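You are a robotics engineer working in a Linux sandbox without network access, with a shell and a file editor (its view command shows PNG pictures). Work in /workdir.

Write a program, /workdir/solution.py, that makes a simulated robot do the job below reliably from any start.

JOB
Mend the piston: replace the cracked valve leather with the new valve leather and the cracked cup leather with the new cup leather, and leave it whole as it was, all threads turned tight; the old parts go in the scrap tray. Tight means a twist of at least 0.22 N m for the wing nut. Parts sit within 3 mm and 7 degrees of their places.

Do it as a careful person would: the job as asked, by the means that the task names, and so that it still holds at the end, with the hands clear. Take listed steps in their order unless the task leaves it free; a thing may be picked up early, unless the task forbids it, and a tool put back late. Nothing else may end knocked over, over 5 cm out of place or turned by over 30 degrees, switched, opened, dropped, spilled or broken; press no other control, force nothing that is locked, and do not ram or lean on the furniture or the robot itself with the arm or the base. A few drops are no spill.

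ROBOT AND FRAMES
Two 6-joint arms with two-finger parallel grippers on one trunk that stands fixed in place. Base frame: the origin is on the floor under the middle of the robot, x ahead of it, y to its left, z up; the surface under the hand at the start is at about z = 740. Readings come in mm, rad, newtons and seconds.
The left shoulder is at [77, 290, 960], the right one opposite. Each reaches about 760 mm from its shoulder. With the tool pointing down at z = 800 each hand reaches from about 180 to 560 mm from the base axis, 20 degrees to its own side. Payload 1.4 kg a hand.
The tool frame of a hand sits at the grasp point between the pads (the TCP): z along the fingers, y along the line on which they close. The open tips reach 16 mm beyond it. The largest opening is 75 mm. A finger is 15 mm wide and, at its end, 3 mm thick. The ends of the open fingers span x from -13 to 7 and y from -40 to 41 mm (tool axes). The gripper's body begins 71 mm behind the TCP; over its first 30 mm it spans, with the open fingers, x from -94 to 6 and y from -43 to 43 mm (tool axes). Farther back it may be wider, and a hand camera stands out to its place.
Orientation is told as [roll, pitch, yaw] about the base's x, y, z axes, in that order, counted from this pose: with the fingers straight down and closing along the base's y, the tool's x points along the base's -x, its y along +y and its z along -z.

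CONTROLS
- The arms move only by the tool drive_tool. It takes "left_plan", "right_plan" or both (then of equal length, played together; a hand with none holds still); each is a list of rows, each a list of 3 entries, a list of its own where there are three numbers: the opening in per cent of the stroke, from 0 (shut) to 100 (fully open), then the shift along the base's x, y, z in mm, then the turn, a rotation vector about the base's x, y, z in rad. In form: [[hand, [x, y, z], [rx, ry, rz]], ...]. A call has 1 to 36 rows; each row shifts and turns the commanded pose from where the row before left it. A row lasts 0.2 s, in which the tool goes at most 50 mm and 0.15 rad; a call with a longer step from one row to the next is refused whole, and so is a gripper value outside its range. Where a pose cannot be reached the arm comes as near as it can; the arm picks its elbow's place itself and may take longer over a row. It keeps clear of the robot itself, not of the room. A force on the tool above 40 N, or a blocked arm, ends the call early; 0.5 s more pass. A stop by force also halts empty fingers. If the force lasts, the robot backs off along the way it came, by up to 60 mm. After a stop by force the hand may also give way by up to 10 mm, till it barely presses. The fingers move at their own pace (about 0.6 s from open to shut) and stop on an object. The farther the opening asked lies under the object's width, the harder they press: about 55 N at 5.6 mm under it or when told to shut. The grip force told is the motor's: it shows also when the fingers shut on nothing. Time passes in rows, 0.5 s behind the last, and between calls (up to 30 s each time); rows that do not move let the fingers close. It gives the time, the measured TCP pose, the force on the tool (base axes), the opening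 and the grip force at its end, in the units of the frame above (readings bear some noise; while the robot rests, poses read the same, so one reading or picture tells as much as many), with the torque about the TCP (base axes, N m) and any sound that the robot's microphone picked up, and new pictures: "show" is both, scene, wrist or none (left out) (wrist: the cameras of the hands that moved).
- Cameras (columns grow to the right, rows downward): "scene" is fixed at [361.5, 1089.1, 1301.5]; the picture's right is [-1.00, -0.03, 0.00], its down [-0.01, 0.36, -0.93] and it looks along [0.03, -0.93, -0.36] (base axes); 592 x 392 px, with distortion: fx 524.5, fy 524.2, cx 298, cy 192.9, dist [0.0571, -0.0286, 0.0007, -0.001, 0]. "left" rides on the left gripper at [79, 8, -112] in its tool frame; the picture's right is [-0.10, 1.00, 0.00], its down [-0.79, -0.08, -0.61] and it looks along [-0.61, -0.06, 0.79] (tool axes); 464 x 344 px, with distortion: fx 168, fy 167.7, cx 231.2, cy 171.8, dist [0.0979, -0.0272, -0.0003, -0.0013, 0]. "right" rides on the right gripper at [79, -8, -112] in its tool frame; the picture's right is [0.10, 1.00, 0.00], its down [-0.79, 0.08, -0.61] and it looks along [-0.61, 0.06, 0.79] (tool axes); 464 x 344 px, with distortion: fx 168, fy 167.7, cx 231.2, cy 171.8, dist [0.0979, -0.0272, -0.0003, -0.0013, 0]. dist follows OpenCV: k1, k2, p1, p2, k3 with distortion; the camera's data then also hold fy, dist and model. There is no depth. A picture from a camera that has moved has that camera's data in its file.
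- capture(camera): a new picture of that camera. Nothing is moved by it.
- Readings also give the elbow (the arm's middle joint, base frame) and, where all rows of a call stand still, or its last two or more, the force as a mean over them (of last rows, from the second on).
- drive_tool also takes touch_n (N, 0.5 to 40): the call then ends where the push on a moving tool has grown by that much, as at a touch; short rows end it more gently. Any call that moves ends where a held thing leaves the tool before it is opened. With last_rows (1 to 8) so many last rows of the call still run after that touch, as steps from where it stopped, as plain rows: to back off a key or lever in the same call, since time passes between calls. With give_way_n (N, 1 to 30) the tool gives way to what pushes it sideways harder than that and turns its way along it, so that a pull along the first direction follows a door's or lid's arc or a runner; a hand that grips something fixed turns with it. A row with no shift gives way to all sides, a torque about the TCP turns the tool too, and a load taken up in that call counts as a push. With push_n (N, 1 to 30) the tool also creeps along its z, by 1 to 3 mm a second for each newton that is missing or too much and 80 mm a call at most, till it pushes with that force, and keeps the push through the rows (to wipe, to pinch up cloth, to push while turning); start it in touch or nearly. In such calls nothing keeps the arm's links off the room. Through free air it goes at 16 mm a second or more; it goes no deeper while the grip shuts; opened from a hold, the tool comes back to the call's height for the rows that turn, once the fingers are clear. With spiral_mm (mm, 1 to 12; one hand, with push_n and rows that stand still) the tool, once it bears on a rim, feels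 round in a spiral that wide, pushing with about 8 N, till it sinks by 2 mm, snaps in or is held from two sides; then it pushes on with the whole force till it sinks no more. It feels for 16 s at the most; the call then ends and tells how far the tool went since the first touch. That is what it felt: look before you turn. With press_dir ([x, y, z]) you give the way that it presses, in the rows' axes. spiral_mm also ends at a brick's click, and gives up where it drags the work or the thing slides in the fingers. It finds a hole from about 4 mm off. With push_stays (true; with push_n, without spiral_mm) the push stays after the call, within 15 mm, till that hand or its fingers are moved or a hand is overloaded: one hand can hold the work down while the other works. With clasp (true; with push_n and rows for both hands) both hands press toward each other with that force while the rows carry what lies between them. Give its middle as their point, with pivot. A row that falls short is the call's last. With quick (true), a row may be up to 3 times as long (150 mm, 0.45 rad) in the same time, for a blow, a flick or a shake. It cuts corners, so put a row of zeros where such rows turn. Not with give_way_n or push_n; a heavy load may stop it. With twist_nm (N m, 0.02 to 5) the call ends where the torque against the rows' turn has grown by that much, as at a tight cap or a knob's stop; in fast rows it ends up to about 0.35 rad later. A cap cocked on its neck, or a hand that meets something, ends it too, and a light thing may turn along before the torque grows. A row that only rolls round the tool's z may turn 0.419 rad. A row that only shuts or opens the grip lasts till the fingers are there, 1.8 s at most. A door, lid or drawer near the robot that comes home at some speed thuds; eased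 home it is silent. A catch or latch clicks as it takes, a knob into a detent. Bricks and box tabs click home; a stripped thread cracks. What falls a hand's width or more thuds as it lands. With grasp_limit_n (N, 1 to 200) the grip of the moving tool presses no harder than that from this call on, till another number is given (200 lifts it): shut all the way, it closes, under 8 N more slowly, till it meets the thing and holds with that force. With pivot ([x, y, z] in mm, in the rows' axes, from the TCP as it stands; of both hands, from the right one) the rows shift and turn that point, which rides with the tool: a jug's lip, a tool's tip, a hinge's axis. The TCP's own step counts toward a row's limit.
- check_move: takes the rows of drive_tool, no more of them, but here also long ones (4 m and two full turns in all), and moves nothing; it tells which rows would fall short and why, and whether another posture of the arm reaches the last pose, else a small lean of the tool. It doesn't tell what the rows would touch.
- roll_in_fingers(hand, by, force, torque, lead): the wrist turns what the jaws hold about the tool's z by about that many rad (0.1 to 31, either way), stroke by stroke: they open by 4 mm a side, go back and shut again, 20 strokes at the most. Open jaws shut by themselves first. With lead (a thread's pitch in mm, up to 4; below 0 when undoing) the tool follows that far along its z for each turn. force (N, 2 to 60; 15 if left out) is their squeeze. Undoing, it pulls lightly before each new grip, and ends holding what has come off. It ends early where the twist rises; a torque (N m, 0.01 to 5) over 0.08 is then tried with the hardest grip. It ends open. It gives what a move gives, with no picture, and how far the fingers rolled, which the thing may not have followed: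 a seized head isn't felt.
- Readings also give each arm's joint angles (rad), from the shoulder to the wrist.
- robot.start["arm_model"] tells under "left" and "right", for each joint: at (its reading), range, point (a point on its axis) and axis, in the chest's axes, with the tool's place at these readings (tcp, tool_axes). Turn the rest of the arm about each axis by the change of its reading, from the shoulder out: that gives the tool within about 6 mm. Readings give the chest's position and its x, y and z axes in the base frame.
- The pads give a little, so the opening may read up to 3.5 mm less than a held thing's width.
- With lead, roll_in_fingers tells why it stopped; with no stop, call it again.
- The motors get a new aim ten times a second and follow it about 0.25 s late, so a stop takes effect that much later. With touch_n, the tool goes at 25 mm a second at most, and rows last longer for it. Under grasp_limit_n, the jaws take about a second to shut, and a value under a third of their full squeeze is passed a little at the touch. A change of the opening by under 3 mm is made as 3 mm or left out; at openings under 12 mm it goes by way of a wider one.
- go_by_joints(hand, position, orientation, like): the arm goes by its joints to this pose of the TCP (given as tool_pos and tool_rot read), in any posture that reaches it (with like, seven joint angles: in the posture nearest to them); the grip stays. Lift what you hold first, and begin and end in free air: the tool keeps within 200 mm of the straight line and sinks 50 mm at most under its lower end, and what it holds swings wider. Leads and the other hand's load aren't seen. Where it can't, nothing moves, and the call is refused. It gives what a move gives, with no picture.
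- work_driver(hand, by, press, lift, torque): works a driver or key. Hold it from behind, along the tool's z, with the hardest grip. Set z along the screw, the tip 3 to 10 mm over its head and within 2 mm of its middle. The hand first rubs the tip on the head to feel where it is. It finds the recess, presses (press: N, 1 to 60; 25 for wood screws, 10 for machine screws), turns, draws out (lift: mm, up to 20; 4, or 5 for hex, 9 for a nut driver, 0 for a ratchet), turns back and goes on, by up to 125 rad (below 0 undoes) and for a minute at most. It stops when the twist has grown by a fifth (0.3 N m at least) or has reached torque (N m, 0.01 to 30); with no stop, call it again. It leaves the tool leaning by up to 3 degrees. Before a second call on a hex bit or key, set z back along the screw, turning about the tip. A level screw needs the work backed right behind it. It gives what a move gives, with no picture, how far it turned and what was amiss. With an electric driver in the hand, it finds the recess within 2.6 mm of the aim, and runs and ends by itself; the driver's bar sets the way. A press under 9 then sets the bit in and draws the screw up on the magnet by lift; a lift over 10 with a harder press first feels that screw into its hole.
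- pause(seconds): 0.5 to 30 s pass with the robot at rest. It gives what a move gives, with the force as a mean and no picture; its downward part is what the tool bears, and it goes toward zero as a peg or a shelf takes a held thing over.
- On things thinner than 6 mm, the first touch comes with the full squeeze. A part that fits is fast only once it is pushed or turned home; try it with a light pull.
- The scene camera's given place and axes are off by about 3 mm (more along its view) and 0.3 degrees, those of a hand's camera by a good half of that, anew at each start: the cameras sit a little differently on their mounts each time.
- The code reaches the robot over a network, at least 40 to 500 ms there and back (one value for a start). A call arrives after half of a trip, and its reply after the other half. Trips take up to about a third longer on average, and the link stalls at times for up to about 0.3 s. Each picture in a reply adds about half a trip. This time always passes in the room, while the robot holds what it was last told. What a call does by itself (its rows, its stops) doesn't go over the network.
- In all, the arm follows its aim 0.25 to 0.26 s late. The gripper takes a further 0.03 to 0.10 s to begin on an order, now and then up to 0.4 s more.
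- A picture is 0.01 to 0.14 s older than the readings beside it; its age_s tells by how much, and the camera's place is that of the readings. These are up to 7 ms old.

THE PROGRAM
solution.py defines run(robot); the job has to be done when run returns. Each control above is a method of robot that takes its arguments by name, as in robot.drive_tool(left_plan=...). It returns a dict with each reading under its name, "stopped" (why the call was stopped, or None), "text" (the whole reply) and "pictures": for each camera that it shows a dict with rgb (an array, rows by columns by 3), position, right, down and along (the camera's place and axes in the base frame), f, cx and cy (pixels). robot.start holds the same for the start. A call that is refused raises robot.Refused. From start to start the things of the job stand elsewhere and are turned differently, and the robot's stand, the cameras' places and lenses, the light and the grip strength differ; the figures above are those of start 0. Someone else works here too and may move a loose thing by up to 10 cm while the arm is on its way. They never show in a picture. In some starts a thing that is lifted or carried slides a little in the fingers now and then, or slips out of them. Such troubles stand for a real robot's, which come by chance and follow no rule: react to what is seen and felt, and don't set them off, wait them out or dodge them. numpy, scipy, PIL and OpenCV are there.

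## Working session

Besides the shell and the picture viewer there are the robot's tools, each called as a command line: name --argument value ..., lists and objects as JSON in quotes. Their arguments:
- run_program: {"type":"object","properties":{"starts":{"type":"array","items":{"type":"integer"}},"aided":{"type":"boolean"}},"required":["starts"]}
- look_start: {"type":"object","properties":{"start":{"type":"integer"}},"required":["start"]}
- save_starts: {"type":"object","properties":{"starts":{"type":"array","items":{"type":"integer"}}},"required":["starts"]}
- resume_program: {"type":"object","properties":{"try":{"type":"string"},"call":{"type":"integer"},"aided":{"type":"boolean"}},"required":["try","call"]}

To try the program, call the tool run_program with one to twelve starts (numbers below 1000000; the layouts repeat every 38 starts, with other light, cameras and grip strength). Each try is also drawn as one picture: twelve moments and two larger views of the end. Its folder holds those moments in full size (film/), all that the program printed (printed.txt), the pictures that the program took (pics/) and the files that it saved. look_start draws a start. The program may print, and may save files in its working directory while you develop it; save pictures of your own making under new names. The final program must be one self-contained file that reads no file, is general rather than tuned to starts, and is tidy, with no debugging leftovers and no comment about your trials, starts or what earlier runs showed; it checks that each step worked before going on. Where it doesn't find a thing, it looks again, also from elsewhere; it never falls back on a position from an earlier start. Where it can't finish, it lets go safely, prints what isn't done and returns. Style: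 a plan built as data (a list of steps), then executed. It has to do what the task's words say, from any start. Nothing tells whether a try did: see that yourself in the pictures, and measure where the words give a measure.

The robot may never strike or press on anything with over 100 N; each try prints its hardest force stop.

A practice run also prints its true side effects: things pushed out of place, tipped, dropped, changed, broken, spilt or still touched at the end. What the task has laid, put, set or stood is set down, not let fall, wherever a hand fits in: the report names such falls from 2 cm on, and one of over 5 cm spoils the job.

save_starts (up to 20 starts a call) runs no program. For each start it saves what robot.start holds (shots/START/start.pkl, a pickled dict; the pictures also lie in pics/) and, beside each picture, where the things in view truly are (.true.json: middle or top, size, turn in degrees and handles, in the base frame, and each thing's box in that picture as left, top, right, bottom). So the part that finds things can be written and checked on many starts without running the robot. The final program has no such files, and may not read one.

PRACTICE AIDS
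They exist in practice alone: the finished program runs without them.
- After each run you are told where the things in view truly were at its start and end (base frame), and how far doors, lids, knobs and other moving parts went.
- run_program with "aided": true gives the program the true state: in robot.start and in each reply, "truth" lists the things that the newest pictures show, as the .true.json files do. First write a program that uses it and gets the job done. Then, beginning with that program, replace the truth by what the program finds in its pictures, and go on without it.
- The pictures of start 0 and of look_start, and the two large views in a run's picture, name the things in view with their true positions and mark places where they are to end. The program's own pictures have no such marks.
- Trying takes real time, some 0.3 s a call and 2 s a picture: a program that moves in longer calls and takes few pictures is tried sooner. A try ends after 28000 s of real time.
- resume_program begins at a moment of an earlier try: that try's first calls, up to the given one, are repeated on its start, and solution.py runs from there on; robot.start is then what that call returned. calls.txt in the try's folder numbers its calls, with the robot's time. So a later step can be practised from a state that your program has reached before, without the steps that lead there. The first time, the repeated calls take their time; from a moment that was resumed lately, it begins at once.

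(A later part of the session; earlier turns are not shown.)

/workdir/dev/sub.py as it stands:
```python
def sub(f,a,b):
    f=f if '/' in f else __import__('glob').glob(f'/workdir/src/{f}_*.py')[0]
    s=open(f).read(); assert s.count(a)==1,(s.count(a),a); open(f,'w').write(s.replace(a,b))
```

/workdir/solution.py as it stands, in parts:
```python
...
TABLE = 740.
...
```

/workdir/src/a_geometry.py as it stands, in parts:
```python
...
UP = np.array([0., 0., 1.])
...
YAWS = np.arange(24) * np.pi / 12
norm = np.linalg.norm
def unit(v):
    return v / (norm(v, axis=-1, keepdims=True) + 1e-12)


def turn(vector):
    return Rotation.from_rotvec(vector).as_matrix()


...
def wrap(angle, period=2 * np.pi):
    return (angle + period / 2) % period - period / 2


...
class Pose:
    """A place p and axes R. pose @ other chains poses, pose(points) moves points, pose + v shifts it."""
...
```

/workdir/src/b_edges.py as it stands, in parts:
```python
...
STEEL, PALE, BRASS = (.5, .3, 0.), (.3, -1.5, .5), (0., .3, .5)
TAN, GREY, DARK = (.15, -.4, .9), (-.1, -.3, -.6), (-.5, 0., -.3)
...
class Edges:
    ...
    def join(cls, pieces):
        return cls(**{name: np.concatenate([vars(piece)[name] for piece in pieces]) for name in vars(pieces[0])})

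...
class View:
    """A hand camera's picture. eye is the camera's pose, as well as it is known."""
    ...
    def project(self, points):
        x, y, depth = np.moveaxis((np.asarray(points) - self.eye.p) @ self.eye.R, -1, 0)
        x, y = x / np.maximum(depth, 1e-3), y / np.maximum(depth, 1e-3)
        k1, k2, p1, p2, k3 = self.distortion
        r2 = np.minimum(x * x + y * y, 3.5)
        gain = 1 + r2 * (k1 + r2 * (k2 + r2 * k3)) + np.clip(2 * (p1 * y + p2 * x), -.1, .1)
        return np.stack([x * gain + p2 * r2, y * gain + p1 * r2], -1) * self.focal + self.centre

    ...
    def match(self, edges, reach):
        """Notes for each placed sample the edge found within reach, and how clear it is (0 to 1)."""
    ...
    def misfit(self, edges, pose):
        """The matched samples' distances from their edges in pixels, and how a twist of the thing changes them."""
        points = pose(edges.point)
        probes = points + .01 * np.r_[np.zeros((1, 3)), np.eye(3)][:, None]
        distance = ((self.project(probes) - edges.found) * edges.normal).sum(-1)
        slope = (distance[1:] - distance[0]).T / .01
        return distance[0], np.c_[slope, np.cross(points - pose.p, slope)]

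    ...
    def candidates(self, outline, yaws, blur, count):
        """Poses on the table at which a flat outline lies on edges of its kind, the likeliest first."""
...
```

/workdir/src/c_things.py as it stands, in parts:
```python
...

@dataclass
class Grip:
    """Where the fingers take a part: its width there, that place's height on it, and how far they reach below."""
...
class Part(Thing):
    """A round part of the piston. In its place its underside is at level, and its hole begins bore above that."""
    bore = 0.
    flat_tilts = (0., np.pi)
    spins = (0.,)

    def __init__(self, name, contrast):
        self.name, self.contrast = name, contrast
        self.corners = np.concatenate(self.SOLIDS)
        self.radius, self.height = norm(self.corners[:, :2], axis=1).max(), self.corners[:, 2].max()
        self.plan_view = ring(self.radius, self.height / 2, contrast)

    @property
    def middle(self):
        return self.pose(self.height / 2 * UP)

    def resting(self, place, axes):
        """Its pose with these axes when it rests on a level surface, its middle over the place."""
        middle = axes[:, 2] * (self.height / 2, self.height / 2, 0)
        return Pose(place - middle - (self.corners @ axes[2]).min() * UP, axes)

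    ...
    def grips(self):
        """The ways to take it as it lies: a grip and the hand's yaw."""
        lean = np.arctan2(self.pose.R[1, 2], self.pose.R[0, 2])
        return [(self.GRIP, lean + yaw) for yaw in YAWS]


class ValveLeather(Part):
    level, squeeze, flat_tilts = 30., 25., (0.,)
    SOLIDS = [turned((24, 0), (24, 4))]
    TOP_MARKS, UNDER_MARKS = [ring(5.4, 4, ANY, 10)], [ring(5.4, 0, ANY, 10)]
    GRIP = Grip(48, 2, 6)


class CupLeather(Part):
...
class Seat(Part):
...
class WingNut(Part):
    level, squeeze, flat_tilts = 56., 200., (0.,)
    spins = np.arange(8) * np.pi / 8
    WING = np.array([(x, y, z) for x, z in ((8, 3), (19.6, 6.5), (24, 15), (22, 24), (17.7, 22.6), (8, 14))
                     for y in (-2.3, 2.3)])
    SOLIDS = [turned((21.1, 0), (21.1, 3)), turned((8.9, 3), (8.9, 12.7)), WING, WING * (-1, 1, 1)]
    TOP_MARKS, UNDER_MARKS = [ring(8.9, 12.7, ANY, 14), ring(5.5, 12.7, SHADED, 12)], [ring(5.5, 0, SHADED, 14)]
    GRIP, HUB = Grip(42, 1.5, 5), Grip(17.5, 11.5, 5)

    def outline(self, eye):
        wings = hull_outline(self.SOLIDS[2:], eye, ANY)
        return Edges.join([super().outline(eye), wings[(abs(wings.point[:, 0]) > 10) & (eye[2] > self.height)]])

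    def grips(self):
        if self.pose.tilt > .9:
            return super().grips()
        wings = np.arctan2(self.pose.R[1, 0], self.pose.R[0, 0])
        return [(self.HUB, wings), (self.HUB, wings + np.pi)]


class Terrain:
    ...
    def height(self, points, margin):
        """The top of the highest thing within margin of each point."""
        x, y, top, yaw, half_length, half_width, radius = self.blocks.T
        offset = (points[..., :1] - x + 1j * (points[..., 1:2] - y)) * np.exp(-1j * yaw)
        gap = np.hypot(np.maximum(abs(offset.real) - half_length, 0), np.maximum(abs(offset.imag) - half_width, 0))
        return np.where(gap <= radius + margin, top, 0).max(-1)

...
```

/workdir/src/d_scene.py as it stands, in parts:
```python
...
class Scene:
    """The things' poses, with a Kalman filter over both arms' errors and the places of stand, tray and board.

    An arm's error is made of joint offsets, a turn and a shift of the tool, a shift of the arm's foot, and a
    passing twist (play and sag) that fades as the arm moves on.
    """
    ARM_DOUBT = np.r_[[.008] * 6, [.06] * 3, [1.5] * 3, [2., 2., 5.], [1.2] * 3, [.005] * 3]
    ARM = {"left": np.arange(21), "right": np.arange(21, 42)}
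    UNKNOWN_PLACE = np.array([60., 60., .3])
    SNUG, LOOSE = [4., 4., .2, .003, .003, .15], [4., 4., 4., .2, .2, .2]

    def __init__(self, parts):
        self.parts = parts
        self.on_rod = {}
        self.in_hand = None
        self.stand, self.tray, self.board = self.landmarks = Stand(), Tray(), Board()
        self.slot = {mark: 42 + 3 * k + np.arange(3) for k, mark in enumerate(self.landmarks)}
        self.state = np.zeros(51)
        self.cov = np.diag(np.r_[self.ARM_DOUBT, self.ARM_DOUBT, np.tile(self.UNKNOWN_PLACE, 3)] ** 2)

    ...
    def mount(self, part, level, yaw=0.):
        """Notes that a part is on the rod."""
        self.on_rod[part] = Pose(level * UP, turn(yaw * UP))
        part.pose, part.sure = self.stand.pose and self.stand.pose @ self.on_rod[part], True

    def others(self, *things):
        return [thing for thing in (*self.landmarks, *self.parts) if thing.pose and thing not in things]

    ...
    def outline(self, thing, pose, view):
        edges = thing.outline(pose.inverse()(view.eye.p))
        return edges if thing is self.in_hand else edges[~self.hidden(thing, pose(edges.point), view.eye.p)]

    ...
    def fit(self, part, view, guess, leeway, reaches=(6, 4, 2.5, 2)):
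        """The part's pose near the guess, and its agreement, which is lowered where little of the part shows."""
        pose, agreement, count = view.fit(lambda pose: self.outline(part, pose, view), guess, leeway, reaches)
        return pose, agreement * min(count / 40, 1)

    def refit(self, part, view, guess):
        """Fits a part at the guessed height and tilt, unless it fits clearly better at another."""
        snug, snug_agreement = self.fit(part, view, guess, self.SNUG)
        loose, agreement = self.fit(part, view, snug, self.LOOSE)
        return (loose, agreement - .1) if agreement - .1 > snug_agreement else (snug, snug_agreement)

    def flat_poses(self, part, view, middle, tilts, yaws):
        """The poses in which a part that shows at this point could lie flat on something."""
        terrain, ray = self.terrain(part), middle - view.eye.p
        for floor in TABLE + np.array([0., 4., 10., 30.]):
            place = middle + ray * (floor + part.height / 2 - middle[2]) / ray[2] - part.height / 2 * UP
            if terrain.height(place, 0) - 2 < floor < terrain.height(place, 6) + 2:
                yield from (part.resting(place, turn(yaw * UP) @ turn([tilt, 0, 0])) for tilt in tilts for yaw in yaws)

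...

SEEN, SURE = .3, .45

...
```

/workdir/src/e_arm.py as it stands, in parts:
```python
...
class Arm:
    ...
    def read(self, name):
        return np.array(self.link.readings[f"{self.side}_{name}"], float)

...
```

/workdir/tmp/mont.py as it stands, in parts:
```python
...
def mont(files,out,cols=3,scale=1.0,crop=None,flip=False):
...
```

```bash
cd /workdir && cat > /tmp/edit1.py <<'EOF'
import sys; sys.path.insert(0,'/workdir/dev')
from sub import sub
sub('c','''    bore = 0.
    flat_tilts = (0., np.pi)
    spins = (0.,)
''','''    bore = home_yaw = 0.
    FLAT = attitudes((0, np.pi), [0])
    TUMBLED = attitudes((.45, np.pi / 2, np.pi - .45), YAWS[::2])
    STABLE_TILTS = 0, np.pi / 2, np.pi
''')
sub('c','''@dataclass
class Grip:''','''def attitudes(tilts, yaws):
    return [turn(yaw * UP) @ turn([tilt, 0, 0]) for tilt in tilts for yaw in yaws]


@dataclass
class Grip:''')
sub('c','''        lean = np.arctan2(self.pose.R[1, 2], self.pose.R[0, 2])
''','''        lean = np.arctan2(self.pose.R[1, 2], self.pose.R[0, 2]) if np.sin(self.pose.tilt) > .3 else 0
''')
sub('c','''    level, squeeze, flat_tilts = 30., 25., (0.,)
''','''    level, squeeze = 30., 25.
    FLAT, TUMBLED, STABLE_TILTS = attitudes([0], [0]), attitudes((.45, .9), YAWS[::2]), [0]
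''')
sub('c','''    level, squeeze, flat_tilts = 56., 200., (0.,)
    spins = np.arange(8) * np.pi / 8
''','''    level, squeeze = 56., 200.
    FLAT, TUMBLED, STABLE_TILTS = attitudes([0], YAWS[:12]), attitudes((.45, .95, 2.29), YAWS), (0, 2.29)
''')
s=open('/workdir/src/d_scene.py').read()
a=s.index('    def flat_poses'); b=s.index('SEEN, SURE =')
s=s[:a]+'''    def resting_fits(self, part, view, middle, attitudes):
        """Fits of a part that shows at this point and rests on something in one of these attitudes."""
        terrain, ray, fits = self.terrain(part), middle - view.eye.p, []
        for axes in attitudes:
            rise = part.resting(np.zeros(3), axes)(part.height / 2 * UP)
            for floor in TABLE + np.array([0., 4., 10., 30.]):
                place = middle + ray * (floor + rise[2] - middle[2]) / ray[2] - rise
                if terrain.height(place, 0) - 2 < floor < terrain.height(place, 6) + 2:
                    fits.append(self.refit(part, view, part.resting(place, axes)))
        return fits

    def plainly_shown(self, part, view):
        edges = view.place(self.outline(part, part.pose, view), part.pose)
        return len(edges) >= 40 and unit(view.eye.p - part.pose.p)[2] > .5

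    def follow(self, part, view):
        """Fits a loose part near where it was."""
        hinge, tilt = unit(np.cross(UP, part.pose.R[:, 2])), part.pose.tilt
        near = [turn(hinge * (stable - tilt)) @ part.pose.R for stable in part.STABLE_TILTS if abs(stable - tilt) < .4]
        pose, agreement = self.fit(part, view, part.pose, self.LOOSE)
        return max(self.resting_fits(part, view, part.middle, near) + [(pose, agreement - .1)], key=second)

    def review(self, view):
        """Checks the loose parts that the picture should show."""
        for part in self.parts:
            if part.sure and part not in (*self.on_rod, self.in_hand) and self.plainly_shown(part, view):
                pose, agreement = self.follow(part, view)
                view.agreements[part] = agreement
                part.sure = agreement > SEEN
                if part.sure:
                    part.pose = pose

    def fit_on_rod(self, part, view, level, attitudes):
        """Fits a part on the rod near a level."""
        return max((self.fit(part, view, self.stand.pose @ Pose(level * UP, axes), self.THREADED) for axes in attitudes),
                   key=second)

    def seek(self, part, view):
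        """Searches the whole picture for a part, lying in any way or sitting on the rod."""
        middles = [pose.p + part.height / 2 * UP for pose in view.candidates(part.plan_view, [0.], 5., 6)]
        fits = [fit for middle in middles for fit in self.resting_fits(part, view, middle, part.FLAT)]
        if part.pose:
            fits.append(self.follow(part, view))
            if max(map(second, fits)) < CERTAIN:
                fits += [fit for middle in middles for fit in self.resting_fits(part, view, middle, part.TUMBLED)]
        taken = [other.middle for other in self.others(*self.landmarks) if other.sure and other is not self.in_hand]
        fits = [fit for fit in fits if all(norm(fit[0](part.height / 2 * UP) - other) > 8 for other in taken)]
        pose, agreement = max(fits, key=second, default=(None, 0))
        view.agreements[part] = agreement
        if agreement > SEEN + .1:
            part.pose, part.sure = pose, agreement > CERTAIN and norm(pose.p - view.eye.p) < 280


SEEN, SURE, CERTAIN = .3, .45, .55


def second(pair):
    return pair[1]
'''
open('/workdir/src/d_scene.py','w').write(s)
sub('d','''    SNUG, LOOSE = [4., 4., .2, .003, .003, .15], [4., 4., 4., .2, .2, .2]
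''','''    SNUG, LOOSE = [4., 4., .2, .003, .003, .15], [4., 4., 4., .2, .2, .2]
    THREADED = [.1, .1, .5, .005, .005, .15]
''')
EOF
python3 /tmp/edit1.py
cat > tmp/rod.py <<'EOF'
import pickle,sys,time,glob
for f in sorted(glob.glob('src/[a-e]_*.py')): exec(open(f).read())
np.set_printoptions(precision=2,suppress=True,linewidth=200)
for run in sys.argv[1:]:
  for v in pickle.load(open(f'tmp/views_{run}.pkl','rb'))[3:]:
    parts=[ValveLeather('cracked valve leather',GREY),ValveLeather('new valve leather',TAN),Seat('valve seat',BRASS),CupLeather('cracked cup leather',GREY),CupLeather('new cup leather',TAN),WingNut('wing nut',BRASS)]
    sc=Scene(parts); sc.stand.pose=Pose([*v['stand'][:2],740],turn(v['stand'][2]*UP))
    view=View(v['pic'],Pose(*v['mount']),v['width']); view.eye=Pose(*v['eye'])
    on=[(t['foot_top_z'][0]-740,n) for n,t in v['truth'].items() if norm(np.array(t['centre'][:2])-v['stand'][:2])<12]
    top=max(on) if on else None
    out=[]
    for p in parts:
        sc.on_rod={}
        for q in parts: q.pose=None
        for q in (parts[0],parts[2],parts[3]):
            if q.level<p.level: sc.mount(q,q.level)
        lv=p.level if p.name!='wing nut' else (top[0] if top and top[1]=='wing nut' else 65)
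        pose,ag=sc.fit_on_rod(p,view,lv,p.FLAT if p.name=='wing nut' else p.FLAT[:1])
        out.append(f"{ag:.2f}/{pose.p[2]-740-lv:+.1f}"+(f"/{np.degrees(wrap(pose.yaw-np.radians(v['truth']['wing nut']['yaw']),np.pi)):+.0f}" if p.name=='wing nut' else ''))
    print(v['n'],f"{norm(view.eye.p-sc.stand.pose.p):.0f}",'  '.join(out),top)
EOF
python3 tmp/rod.py 012_start22 010_start3
```

```text
11 230 0.02/+0.2  0.16/+0.1  0.20/+1.7  0.18/-0.0  0.27/+0.1  0.66/+0.8/+0 (56.0, 'wing nut')
13 229 0.06/-0.1  0.06/-0.0  0.15/+0.4  0.29/+0.1  0.16/-0.8  0.59/-0.5/-1 (56.0, 'wing nut')
15 216 0.02/-0.0  0.09/-0.0  0.23/+1.7  0.29/-0.2  0.22/-0.5  0.71/-0.2/+0 (56.0, 'wing nut')
19 197 0.07/+0.1  0.04/+0.0  0.20/+2.0  0.36/-0.2  0.22/-0.4  0.72/-0.3/-0 (56.0, 'wing nut')
25 196 0.09/-0.1  0.05/+0.1  0.21/+3.0  0.32/-0.2  0.28/+0.1  0.62/+0.5/+1 (56.0, 'wing nut')
46 200 0.06/+0.2  0.06/+0.3  0.08/+0.4  0.26/-0.2  0.20/+0.7  0.63/+0.5/-0 (59.0, 'wing nut')
67 202 0.04/+0.0  0.01/+0.1  0.13/-0.6  0.24/-0.1  0.06/+1.7  0.67/+0.5/+1 (62.0, 'wing nut')
91 212 0.11/+0.1  0.08/-0.1  0.16/+1.2  0.20/-0.5  0.11/+0.5  0.67/+0.5/+1 (75.0, 'wing nut')
93 233 0.00/+0.0  0.00/+0.0  0.00/+0.0  0.00/+0.0  0.00/+0.0  0.00/+0.0/-36 (41.0, 'cracked cup leather')
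97 239 0.00/+0.0  0.00/+0.0  0.00/+0.0  0.00/+0.0  0.00/+0.0  0.00/+0.0/-36 (41.0, 'cracked cup leather')
100 220 0.01/+0.1  0.02/+0.0  0.10/-0.0  0.43/-0.4  0.00/+0.0  0.24/+0.1/-40 (41.0, 'cracked cup leather')
105 181 0.00/+0.0  0.09/+0.2  0.13/-0.6  0.64/-0.1  0.02/-0.3  0.18/-0.5/-69 (41.0, 'cracked cup leather')
110 211 0.07/+0.1  0.30/+1.2  0.28/-0.9  0.01/-0.0  0.23/+0.3  0.21/+1.2/+15 (79.0, 'cracked cup leather')
112 266 0.01/+0.0  0.25/+1.8  0.36/-0.2  0.00/-0.0  0.04/-0.8  0.00/+0.0/-36 (34.0, 'valve seat')
116 277 0.05/+0.6  0.50/+2.2  0.80/+0.3  0.02/+0.2  0.10/-1.5  0.00/+0.0/-36 (34.0, 'valve seat')
119 222 0.12/-0.2  0.43/+0.4  0.63/-0.4  0.04/-0.1  0.23/-1.0  0.23/-1.1/-42 (34.0, 'valve seat')
121 174 0.05/+0.2  0.41/+2.6  0.68/+0.0  0.04/+0.1  0.27/-1.1  0.29/+0.9/+2 (34.0, 'valve seat')
125 208 0.15/-0.3  0.04/-0.1  0.14/-0.3  0.04/+0.4  0.03/-0.2  0.36/-0.5/+27 (73.0, 'valve seat')
127 213 0.46/+0.0  0.07/-0.1  0.01/-0.2  0.02/-0.0  0.02/+0.1  0.08/+0.2/-74 (30.0, 'cracked valve leather')
131 223 0.38/+0.2  0.05/+0.4  0.04/-0.6  0.00/-0.0  0.03/+0.0  0.21/+2.2/-38 (30.0, 'cracked valve leather')
134 220 0.19/-0.0  0.01/+0.0  0.15/+1.2  0.06/-0.1  0.02/-0.0  0.18/-0.6/-22 (30.0, 'cracked valve leather')
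137 170 0.31/+0.0  0.00/-0.0  0.05/-0.0  0.03/-0.1  0.01/+0.0  0.22/-0.5/+24 (30.0, 'cracked valve leather')
144 209 0.04/-0.1  0.16/+0.1  0.07/+0.5  0.06/-0.0  0.13/+0.0  0.29/-0.6/+64 (77.0, 'cracked valve leather')
146 320 0.00/+0.0  0.00/+0.0  0.00/+0.0  0.00/+0.0  0.00/+0.0  0.00/+0.0/-36 None
150 328 0.00/+0.0  0.00/+0.0  0.00/+0.0  0.00/+0.0  0.00/+0.0  0.00/+0.0/-36 None
153 219 0.04/+0.1  0.13/-0.0  0.11/+1.3  0.06/-0.2  0.06/+0.2  0.17/-0.8/-46 None
155 184 0.06/-0.7  0.04/-0.2  0.06/+0.6  0.01/-0.1  0.07/+0.9  0.09/-0.8/+5 None
157 222 0.05/+0.3  0.05/+0.3  0.08/-0.1  0.05/-0.1  0.00/+0.0  0.14/+0.1/+43 None
159 218 0.04/+0.0  0.12/-0.1  0.05/+0.3  0.01/+0.0  0.06/+0.2  0.10/-0.3/-50 None
161 329 0.00/+0.0  0.00/+0.0  0.00/+0.0  0.00/+0.0  0.00/+0.0  0.00/+0.0/-36 None
167 210 0.03/-0.1  0.17/-0.1  0.10/+0.9  0.05/-0.4  0.14/+0.3  0.26/-0.4/-55 (78.0, 'cracked valve leather')
172 199 0.02/-0.1  0.10/-0.1  0.10/-0.1  0.03/-0.0  0.08/+0.1  0.28/-0.8/-71 (66.0, 'cracked valve leather')
176 221 0.17/-0.2  0.01/+0.0  0.16/+1.2  0.03/-0.1  0.03/-0.0  0.20/-1.0/-38 (30.0, 'cracked valve leather')
178 224 0.39/+0.2  0.09/+0.3  0.04/-0.6  0.01/-0.1  0.04/-0.2  0.14/+2.8/-17 (30.0, 'cracked valve leather')
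193 244 0.32/-0.0  0.08/+0.3  0.11/-0.6  0.00/+0.0  0.02/+0.1  0.13/-0.1/-27 (30.0, 'cracked valve leather')
210 212 0.14/-0.4  0.00/+0.0  0.16/+0.1  0.04/-0.0  0.11/-0.5  0.31/+1.7/+67 (81.0, 'valve seat')
216 200 0.13/-0.1  0.03/+0.3  0.12/-0.8  0.06/+0.6  0.06/-0.2  0.35/-3.3/+74 (67.0, 'valve seat')
220 223 0.14/+0.0  0.33/+0.3  0.57/-0.8  0.04/-0.1  0.17/-0.6  0.27/-1.3/-38 (34.0, 'valve seat')
222 275 0.04/+0.0  0.48/+1.3  0.76/-0.4  0.00/-0.1  0.13/-2.2  0.06/-0.0/-51 (34.0, 'valve seat')
241 212 0.04/+0.1  0.36/+0.4  0.27/-0.7  0.01/+0.0  0.23/-0.1  0.24/+1.2/+13 (80.0, 'cracked cup leather')
244 201 0.03/+0.1  0.33/+0.8  0.22/-1.4  0.05/-0.2  0.18/-0.3  0.25/-2.7/-82 (67.0, 'cracked cup leather')
248 224 0.03/+0.0  0.03/-0.0  0.12/+0.1  0.44/-0.4  0.01/+0.0  0.25/-0.7/-42 (41.0, 'cracked cup leather')
250 242 0.00/+0.0  0.00/+0.0  0.00/+0.0  0.17/+0.1  0.00/-0.1  0.00/+0.0/-36 (41.0, 'cracked cup leather')
267 217 0.06/-0.1  0.01/-0.1  0.06/-0.7  0.15/-0.2  0.14/+0.0  0.62/+0.8/-1 (80.0, 'wing nut')
273 204 0.10/+0.5  0.03/-0.2  0.22/-1.7  0.20/-0.1  0.08/+0.5  0.82/-0.3/+0 (65.0, 'wing nut')
279 206 0.03/+0.1  0.02/-0.2  0.14/-1.0  0.19/-0.4  0.14/+0.8  0.73/+0.2/-1 (64.0, 'wing nut')
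300 203 0.02/+0.0  0.07/-0.2  0.11/-2.0  0.18/-0.2  0.14/+0.8  0.68/+0.2/-0 (61.0, 'wing nut')
321 199 0.02/-0.0  0.05/-0.2  0.10/-1.4  0.18/-0.4  0.21/+0.1  0.60/+0.8/-1 (58.0, 'wing nut')
349 225 0.01/-0.1  0.11/+0.0  0.26/+2.2  0.21/-0.3  0.24/-0.4  0.62/+0.4/-1 (56.0, 'wing nut')
11 234 0.08/-0.3  0.16/-0.0  0.22/+1.3  0.18/-0.1  0.28/-0.0  0.64/+0.4/-0 (56.0, 'wing nut')
13 232 0.04/-0.0  0.17/-0.1  0.19/+0.4  0.26/-0.2  0.16/-1.2  0.63/-0.5/-0 (56.0, 'wing nut')
15 220 0.00/+0.0  0.03/+0.1  0.19/+1.9  0.25/-0.2  0.22/-0.1  0.72/-0.1/+0 (56.0, 'wing nut')
20 199 0.09/+0.1  0.04/-0.1  0.23/+1.8  0.32/-0.3  0.21/-0.1  0.73/-0.3/+0 (56.0, 'wing nut')
26 200 0.09/-0.1  0.05/+0.4  0.16/+1.9  0.33/-0.2  0.30/-0.0  0.64/+0.8/+0 (56.0, 'wing nut')
47 203 0.10/-0.0  0.03/+0.3  0.08/-0.0  0.24/-0.2  0.19/+0.9  0.62/+0.2/+1 (59.0, 'wing nut')
68 205 0.08/-0.2  0.03/+0.3  0.10/-0.6  0.25/-0.2  0.09/+1.9  0.70/+0.2/+1 (62.0, 'wing nut')
92 214 0.07/-0.1  0.09/-0.4  0.16/-0.6  0.21/+0.1  0.10/-0.0  0.47/-0.5/+9 (73.0, 'wing nut')
94 238 0.00/+0.0  0.00/+0.0  0.00/+0.0  0.00/+0.0  0.00/+0.0  0.00/+0.0/-36 (41.0, 'cracked cup leather')
98 245 0.00/+0.0  0.00/+0.0  0.00/+0.0  0.00/+0.0  0.00/+0.0  0.00/+0.0/-36 (41.0, 'cracked cup leather')
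101 224 0.01/+0.0  0.01/-0.0  0.09/-0.1  0.39/-0.1  0.00/+0.0  0.21/-0.6/-10 (41.0, 'cracked cup leather')
106 183 0.00/+0.0  0.05/+0.0  0.11/-0.4  0.60/+0.0  0.01/-0.2  0.19/+0.3/+87 (41.0, 'cracked cup leather')
110 212 0.03/+0.0  0.42/+1.4  0.36/-0.1  0.01/+0.1  0.21/-0.1  0.23/+1.0/+16 (75.0, 'cracked cup leather')
112 270 0.00/+0.0  0.20/+0.9  0.33/+0.2  0.00/+0.0  0.03/-1.4  0.00/+0.0/-36 (34.0, 'valve seat')
116 278 0.02/+0.1  0.44/+2.8  0.88/+0.5  0.05/+0.5  0.14/-1.6  0.00/+0.0/-36 (34.0, 'valve seat')
119 224 0.15/-0.1  0.36/+0.7  0.62/+0.1  0.00/-0.0  0.15/-1.4  0.19/-1.6/+68 (34.0, 'valve seat')
121 176 0.03/-0.0  0.47/+2.0  0.67/+0.1  0.03/-0.2  0.24/-1.2  0.21/+0.2/-46 (34.0, 'valve seat')
126 212 0.15/-0.2  0.02/+0.1  0.15/-0.3  0.04/+0.7  0.11/+0.1  0.37/-0.3/-5 (73.0, 'valve seat')
128 362 0.00/+0.0  0.00/+0.0  0.00/+0.0  0.00/+0.0  0.00/+0.0  0.00/+0.0/-36 (30.0, 'cracked valve leather')
```

```bash
cd /workdir && cat > tmp/show.py <<'EOF'
def overlay(view,rgb,edges,pose,centre,size=40,out=420,text=''):
    cx,cy=view.project(centre).astype(int); r=max(int(size*168/((centre-view.eye.p)@view.eye.R[:,2])*1.15),8); k=out/2/r; P=600
    im=cv2.copyMakeBorder(np.asarray(rgb).astype(np.uint8)[...,::-1],P,P,P,P,0); im=cv2.resize(im[cy+P-r:cy+P+r,cx+P-r:cx+P+r],(out,out),interpolation=cv2.INTER_CUBIC)
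    im=(255*(im/255.)**.7).astype(np.uint8)
    e=view.place(edges,pose)
    if len(e):
        view.match(e,2); d=view.misfit(e,pose)[0]
        for q,c,dd in zip(((e.pixel-[cx-r,cy-r]+.5)*k).astype(int),e.clarity,d):
            s=c*np.exp(-.5*(dd/.8)**2); cv2.circle(im,tuple(map(int,q)),2,(0,255,0) if s>.5 else (255,255,0) if c>.5 else (0,0,255),-1)
    im=np.ascontiguousarray(im[::-1,::-1]); cv2.putText(im,text,(3,14),0,.5,(0,255,255),1)
    return im
EOF
cat > tmp/rod2.py <<'EOF'
import pickle,sys,time,glob
for f in sorted(glob.glob('src/[a-e]_*.py')): exec(open(f).read())
exec(open('tmp/show.py').read()); sys.path.insert(0,'tmp'); from mont import mont
V={v['n']:v for v in pickle.load(open('tmp/views_012_start22.pkl','rb'))}; ims=[]
for n,i in [(134,0),(137,0),(176,0),(127,0),(100,3),(105,3),(119,2),(153,0)]:
    v=V[n]
    parts=[ValveLeather('cracked valve leather',GREY),ValveLeather('new valve leather',TAN),Seat('valve seat',BRASS),CupLeather('cracked cup leather',GREY),CupLeather('new cup leather',TAN),WingNut('wing nut',BRASS)]
    sc=Scene(parts); sc.stand.pose=Pose([*v['stand'][:2],740],turn(v['stand'][2]*UP)); p=parts[i]
    view=View(v['pic'],Pose(*v['mount']),v['width']); view.eye=Pose(*v['eye'])
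    for q in (parts[0],parts[2],parts[3]):
        if q.level<p.level: sc.mount(q,q.level)
    pose,ag=sc.fit_on_rod(p,view,p.level,p.FLAT[:1])
    ims.append(overlay(view,v['pic']['rgb'],sc.outline(p,pose,view),pose,pose.p,text=f'{n} {ag:.2f}'))
mont(ims,'tmp/m.png',4,1)
EOF
python3 tmp/rod2.py
```

```text
(no output)
```

View /workdir/tmp/m.png

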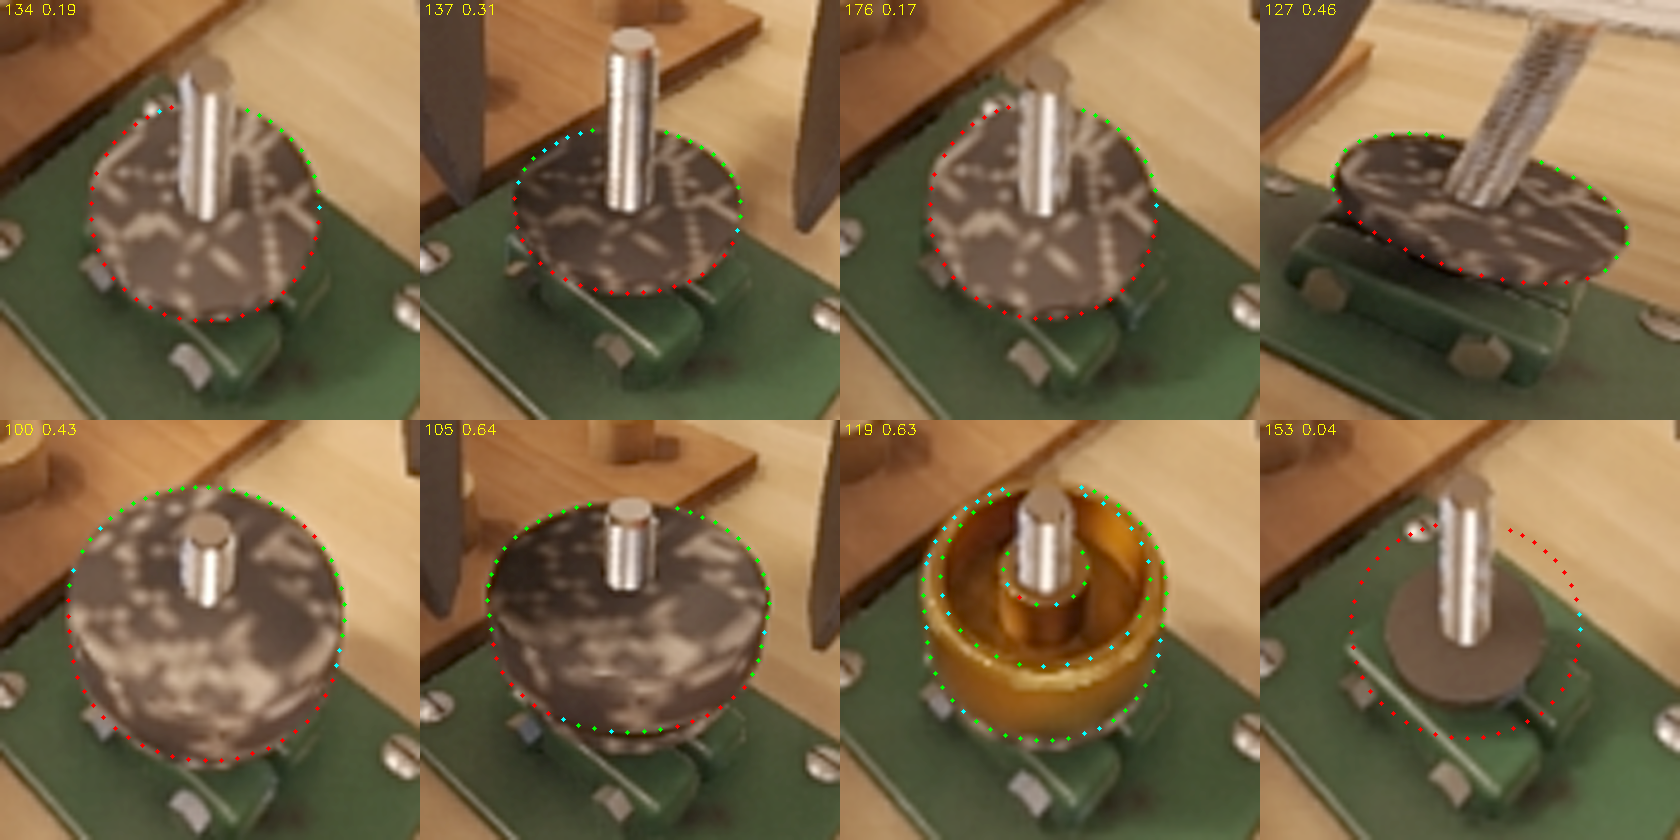

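```bash
cd /workdir && cat > /tmp/edit2.py <<'EOF'
import sys; sys.path.insert(0,'/workdir/dev')
from sub import sub
sub('b','''        return offsets[6:-6], strength, colours
''','''        against_green = steps[..., 1] * np.clip(-6 * tone[:, 9:-3, 1] - .3, 0, 1)
        return offsets[6:-6], np.maximum(strength, .7 * against_green), colours
''')
EOF
python3 /tmp/edit2.py; python3 tmp/rod.py 012_start22 | grep -v '0.00/+0.0  0.00/+0.0  0.00'
```

```text
11 230 0.15/+0.3  0.29/+0.4  0.20/-0.1  0.35/+0.1  0.46/+0.2  0.66/+0.8/+0 (56.0, 'wing nut')
13 229 0.06/-0.1  0.06/-0.0  0.15/+0.4  0.29/+0.1  0.16/-0.8  0.59/-0.5/-1 (56.0, 'wing nut')
15 216 0.08/-0.2  0.11/-0.1  0.20/+1.6  0.31/-0.3  0.20/-1.7  0.71/-0.2/+0 (56.0, 'wing nut')
19 197 0.14/+0.3  0.11/-0.0  0.21/+2.0  0.38/-0.4  0.22/-0.2  0.72/-0.3/-0 (56.0, 'wing nut')
25 196 0.20/+0.3  0.22/+0.2  0.16/+2.2  0.36/-0.3  0.33/-0.0  0.62/+0.5/+1 (56.0, 'wing nut')
46 200 0.25/+0.2  0.23/+0.5  0.11/-0.7  0.33/-0.5  0.25/+0.4  0.63/+0.5/-0 (59.0, 'wing nut')
67 202 0.21/+0.3  0.21/+0.3  0.13/-0.7  0.34/-0.5  0.16/+0.7  0.67/+0.5/+1 (62.0, 'wing nut')
91 212 0.11/+0.1  0.09/-0.1  0.16/+1.2  0.18/-0.2  0.12/+0.5  0.67/+0.5/+1 (75.0, 'wing nut')
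100 220 0.17/-0.3  0.18/-0.3  0.11/-0.6  0.57/-0.7  0.12/-0.8  0.24/+0.1/-40 (41.0, 'cracked cup leather')
105 181 0.16/-0.2  0.17/-0.2  0.06/-1.0  0.65/-0.1  0.04/-0.8  0.18/-0.5/-69 (41.0, 'cracked cup leather')
110 211 0.32/-0.3  0.30/+1.2  0.28/-0.9  0.09/-0.6  0.26/+0.3  0.21/+1.2/+15 (79.0, 'cracked cup leather')
112 266 0.01/+0.0  0.25/+1.8  0.36/-0.2  0.00/-0.0  0.04/-0.8  0.00/+0.0/-36 (34.0, 'valve seat')
116 277 0.05/+0.6  0.50/+2.2  0.80/+0.3  0.02/+0.2  0.10/-1.5  0.00/+0.0/-36 (34.0, 'valve seat')
119 222 0.35/-0.3  0.43/+0.4  0.63/-0.4  0.12/-0.6  0.26/-0.9  0.23/-1.1/-42 (34.0, 'valve seat')
121 174 0.23/-0.2  0.41/+2.6  0.68/+0.0  0.01/-0.2  0.29/-1.1  0.29/+0.9/+2 (34.0, 'valve seat')
125 208 0.39/-0.2  0.25/-0.1  0.18/-0.7  0.08/+0.3  0.19/-1.0  0.36/-0.5/+27 (73.0, 'valve seat')
127 213 0.46/+0.0  0.07/-0.1  0.01/-0.2  0.02/-0.0  0.02/+0.1  0.08/+0.2/-74 (30.0, 'cracked valve leather')
131 223 0.40/+0.1  0.05/+0.2  0.05/-1.0  0.00/-0.0  0.03/+0.0  0.21/+2.2/-38 (30.0, 'cracked valve leather')
134 220 0.46/+0.0  0.30/-0.0  0.20/+1.0  0.16/-0.7  0.11/-0.2  0.18/-0.6/-22 (30.0, 'cracked valve leather')
137 170 0.50/-0.1  0.16/-0.1  0.06/+0.1  0.05/-0.3  0.03/-0.0  0.22/-0.5/+24 (30.0, 'cracked valve leather')
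144 209 0.05/+0.1  0.19/+0.4  0.11/+1.1  0.09/+0.3  0.18/+0.3  0.29/-0.6/+64 (77.0, 'cracked valve leather')
153 219 0.05/-0.0  0.16/+0.2  0.13/+1.7  0.09/+0.1  0.10/+0.5  0.17/-0.7/-46 None
155 184 0.07/-0.6  0.05/-0.9  0.06/+0.6  0.01/-0.1  0.07/+0.9  0.09/-0.8/+5 None
157 222 0.06/+0.4  0.08/+0.5  0.10/+0.0  0.05/+0.2  0.01/+0.3  0.14/+0.1/+43 None
159 218 0.07/-0.1  0.14/+0.0  0.08/+0.3  0.06/+0.1  0.07/+0.1  0.10/-0.3/-51 None
167 210 0.05/+0.0  0.16/+0.0  0.12/+1.0  0.11/+0.2  0.16/+0.3  0.26/-0.4/-55 (78.0, 'cracked valve leather')
172 199 0.08/+0.0  0.19/-0.1  0.13/+0.0  0.09/+0.1  0.15/+0.3  0.28/-0.8/-71 (66.0, 'cracked valve leather')
176 221 0.40/-0.1  0.25/+0.0  0.20/+1.3  0.15/-0.7  0.10/-0.1  0.20/-1.0/-38 (30.0, 'cracked valve leather')
178 224 0.45/+0.2  0.04/+0.1  0.04/-0.7  0.01/-0.1  0.04/-0.2  0.14/+2.8/-17 (30.0, 'cracked valve leather')
193 244 0.39/-0.1  0.09/-0.2  0.10/-0.6  0.00/+0.0  0.02/+0.1  0.13/-0.1/-27 (30.0, 'cracked valve leather')
210 212 0.45/-0.9  0.22/-0.4  0.14/+0.2  0.10/-0.8  0.20/-1.1  0.31/+1.7/+67 (81.0, 'valve seat')
216 200 0.33/-0.7  0.20/-0.3  0.13/-0.5  0.07/+0.1  0.07/-0.3  0.35/-3.3/+74 (67.0, 'valve seat')
220 223 0.34/-0.6  0.33/+0.3  0.57/-0.8  0.09/-0.4  0.19/-0.7  0.27/-1.3/-38 (34.0, 'valve seat')
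222 275 0.04/+0.0  0.48/+1.3  0.76/-0.4  0.00/-0.1  0.13/-2.2  0.06/-0.0/-51 (34.0, 'valve seat')
241 212 0.28/-0.5  0.37/+0.9  0.27/-0.7  0.06/-0.5  0.22/-0.0  0.24/+1.2/+13 (80.0, 'cracked cup leather')
244 201 0.22/-0.3  0.33/+0.8  0.22/-1.4  0.07/-0.1  0.21/-0.1  0.25/-2.7/-82 (67.0, 'cracked cup leather')
248 224 0.16/-0.2  0.20/-0.3  0.13/-0.1  0.54/-0.5  0.12/-0.6  0.25/-0.7/-42 (41.0, 'cracked cup leather')
267 217 0.06/-0.2  0.01/+0.0  0.06/-0.7  0.16/-0.1  0.13/-0.1  0.62/+0.8/-1 (80.0, 'wing nut')
273 204 0.09/+0.5  0.05/-0.2  0.22/-1.7  0.18/+0.0  0.09/+0.4  0.82/-0.3/+0 (65.0, 'wing nut')
279 206 0.03/+0.1  0.03/-0.2  0.14/-1.0  0.19/-0.4  0.14/+0.8  0.73/+0.2/-1 (64.0, 'wing nut')
300 203 0.02/+0.0  0.07/-0.2  0.11/-2.0  0.18/-0.2  0.14/+0.8  0.68/+0.2/-0 (61.0, 'wing nut')
321 199 0.02/-0.0  0.05/-0.2  0.10/-1.4  0.19/-0.1  0.21/+0.1  0.60/+0.8/-1 (58.0, 'wing nut')
349 225 0.19/+0.1  0.27/+0.4  0.26/+2.2  0.36/-0.6  0.43/-0.6  0.62/+0.4/-1 (56.0, 'wing nut')
```

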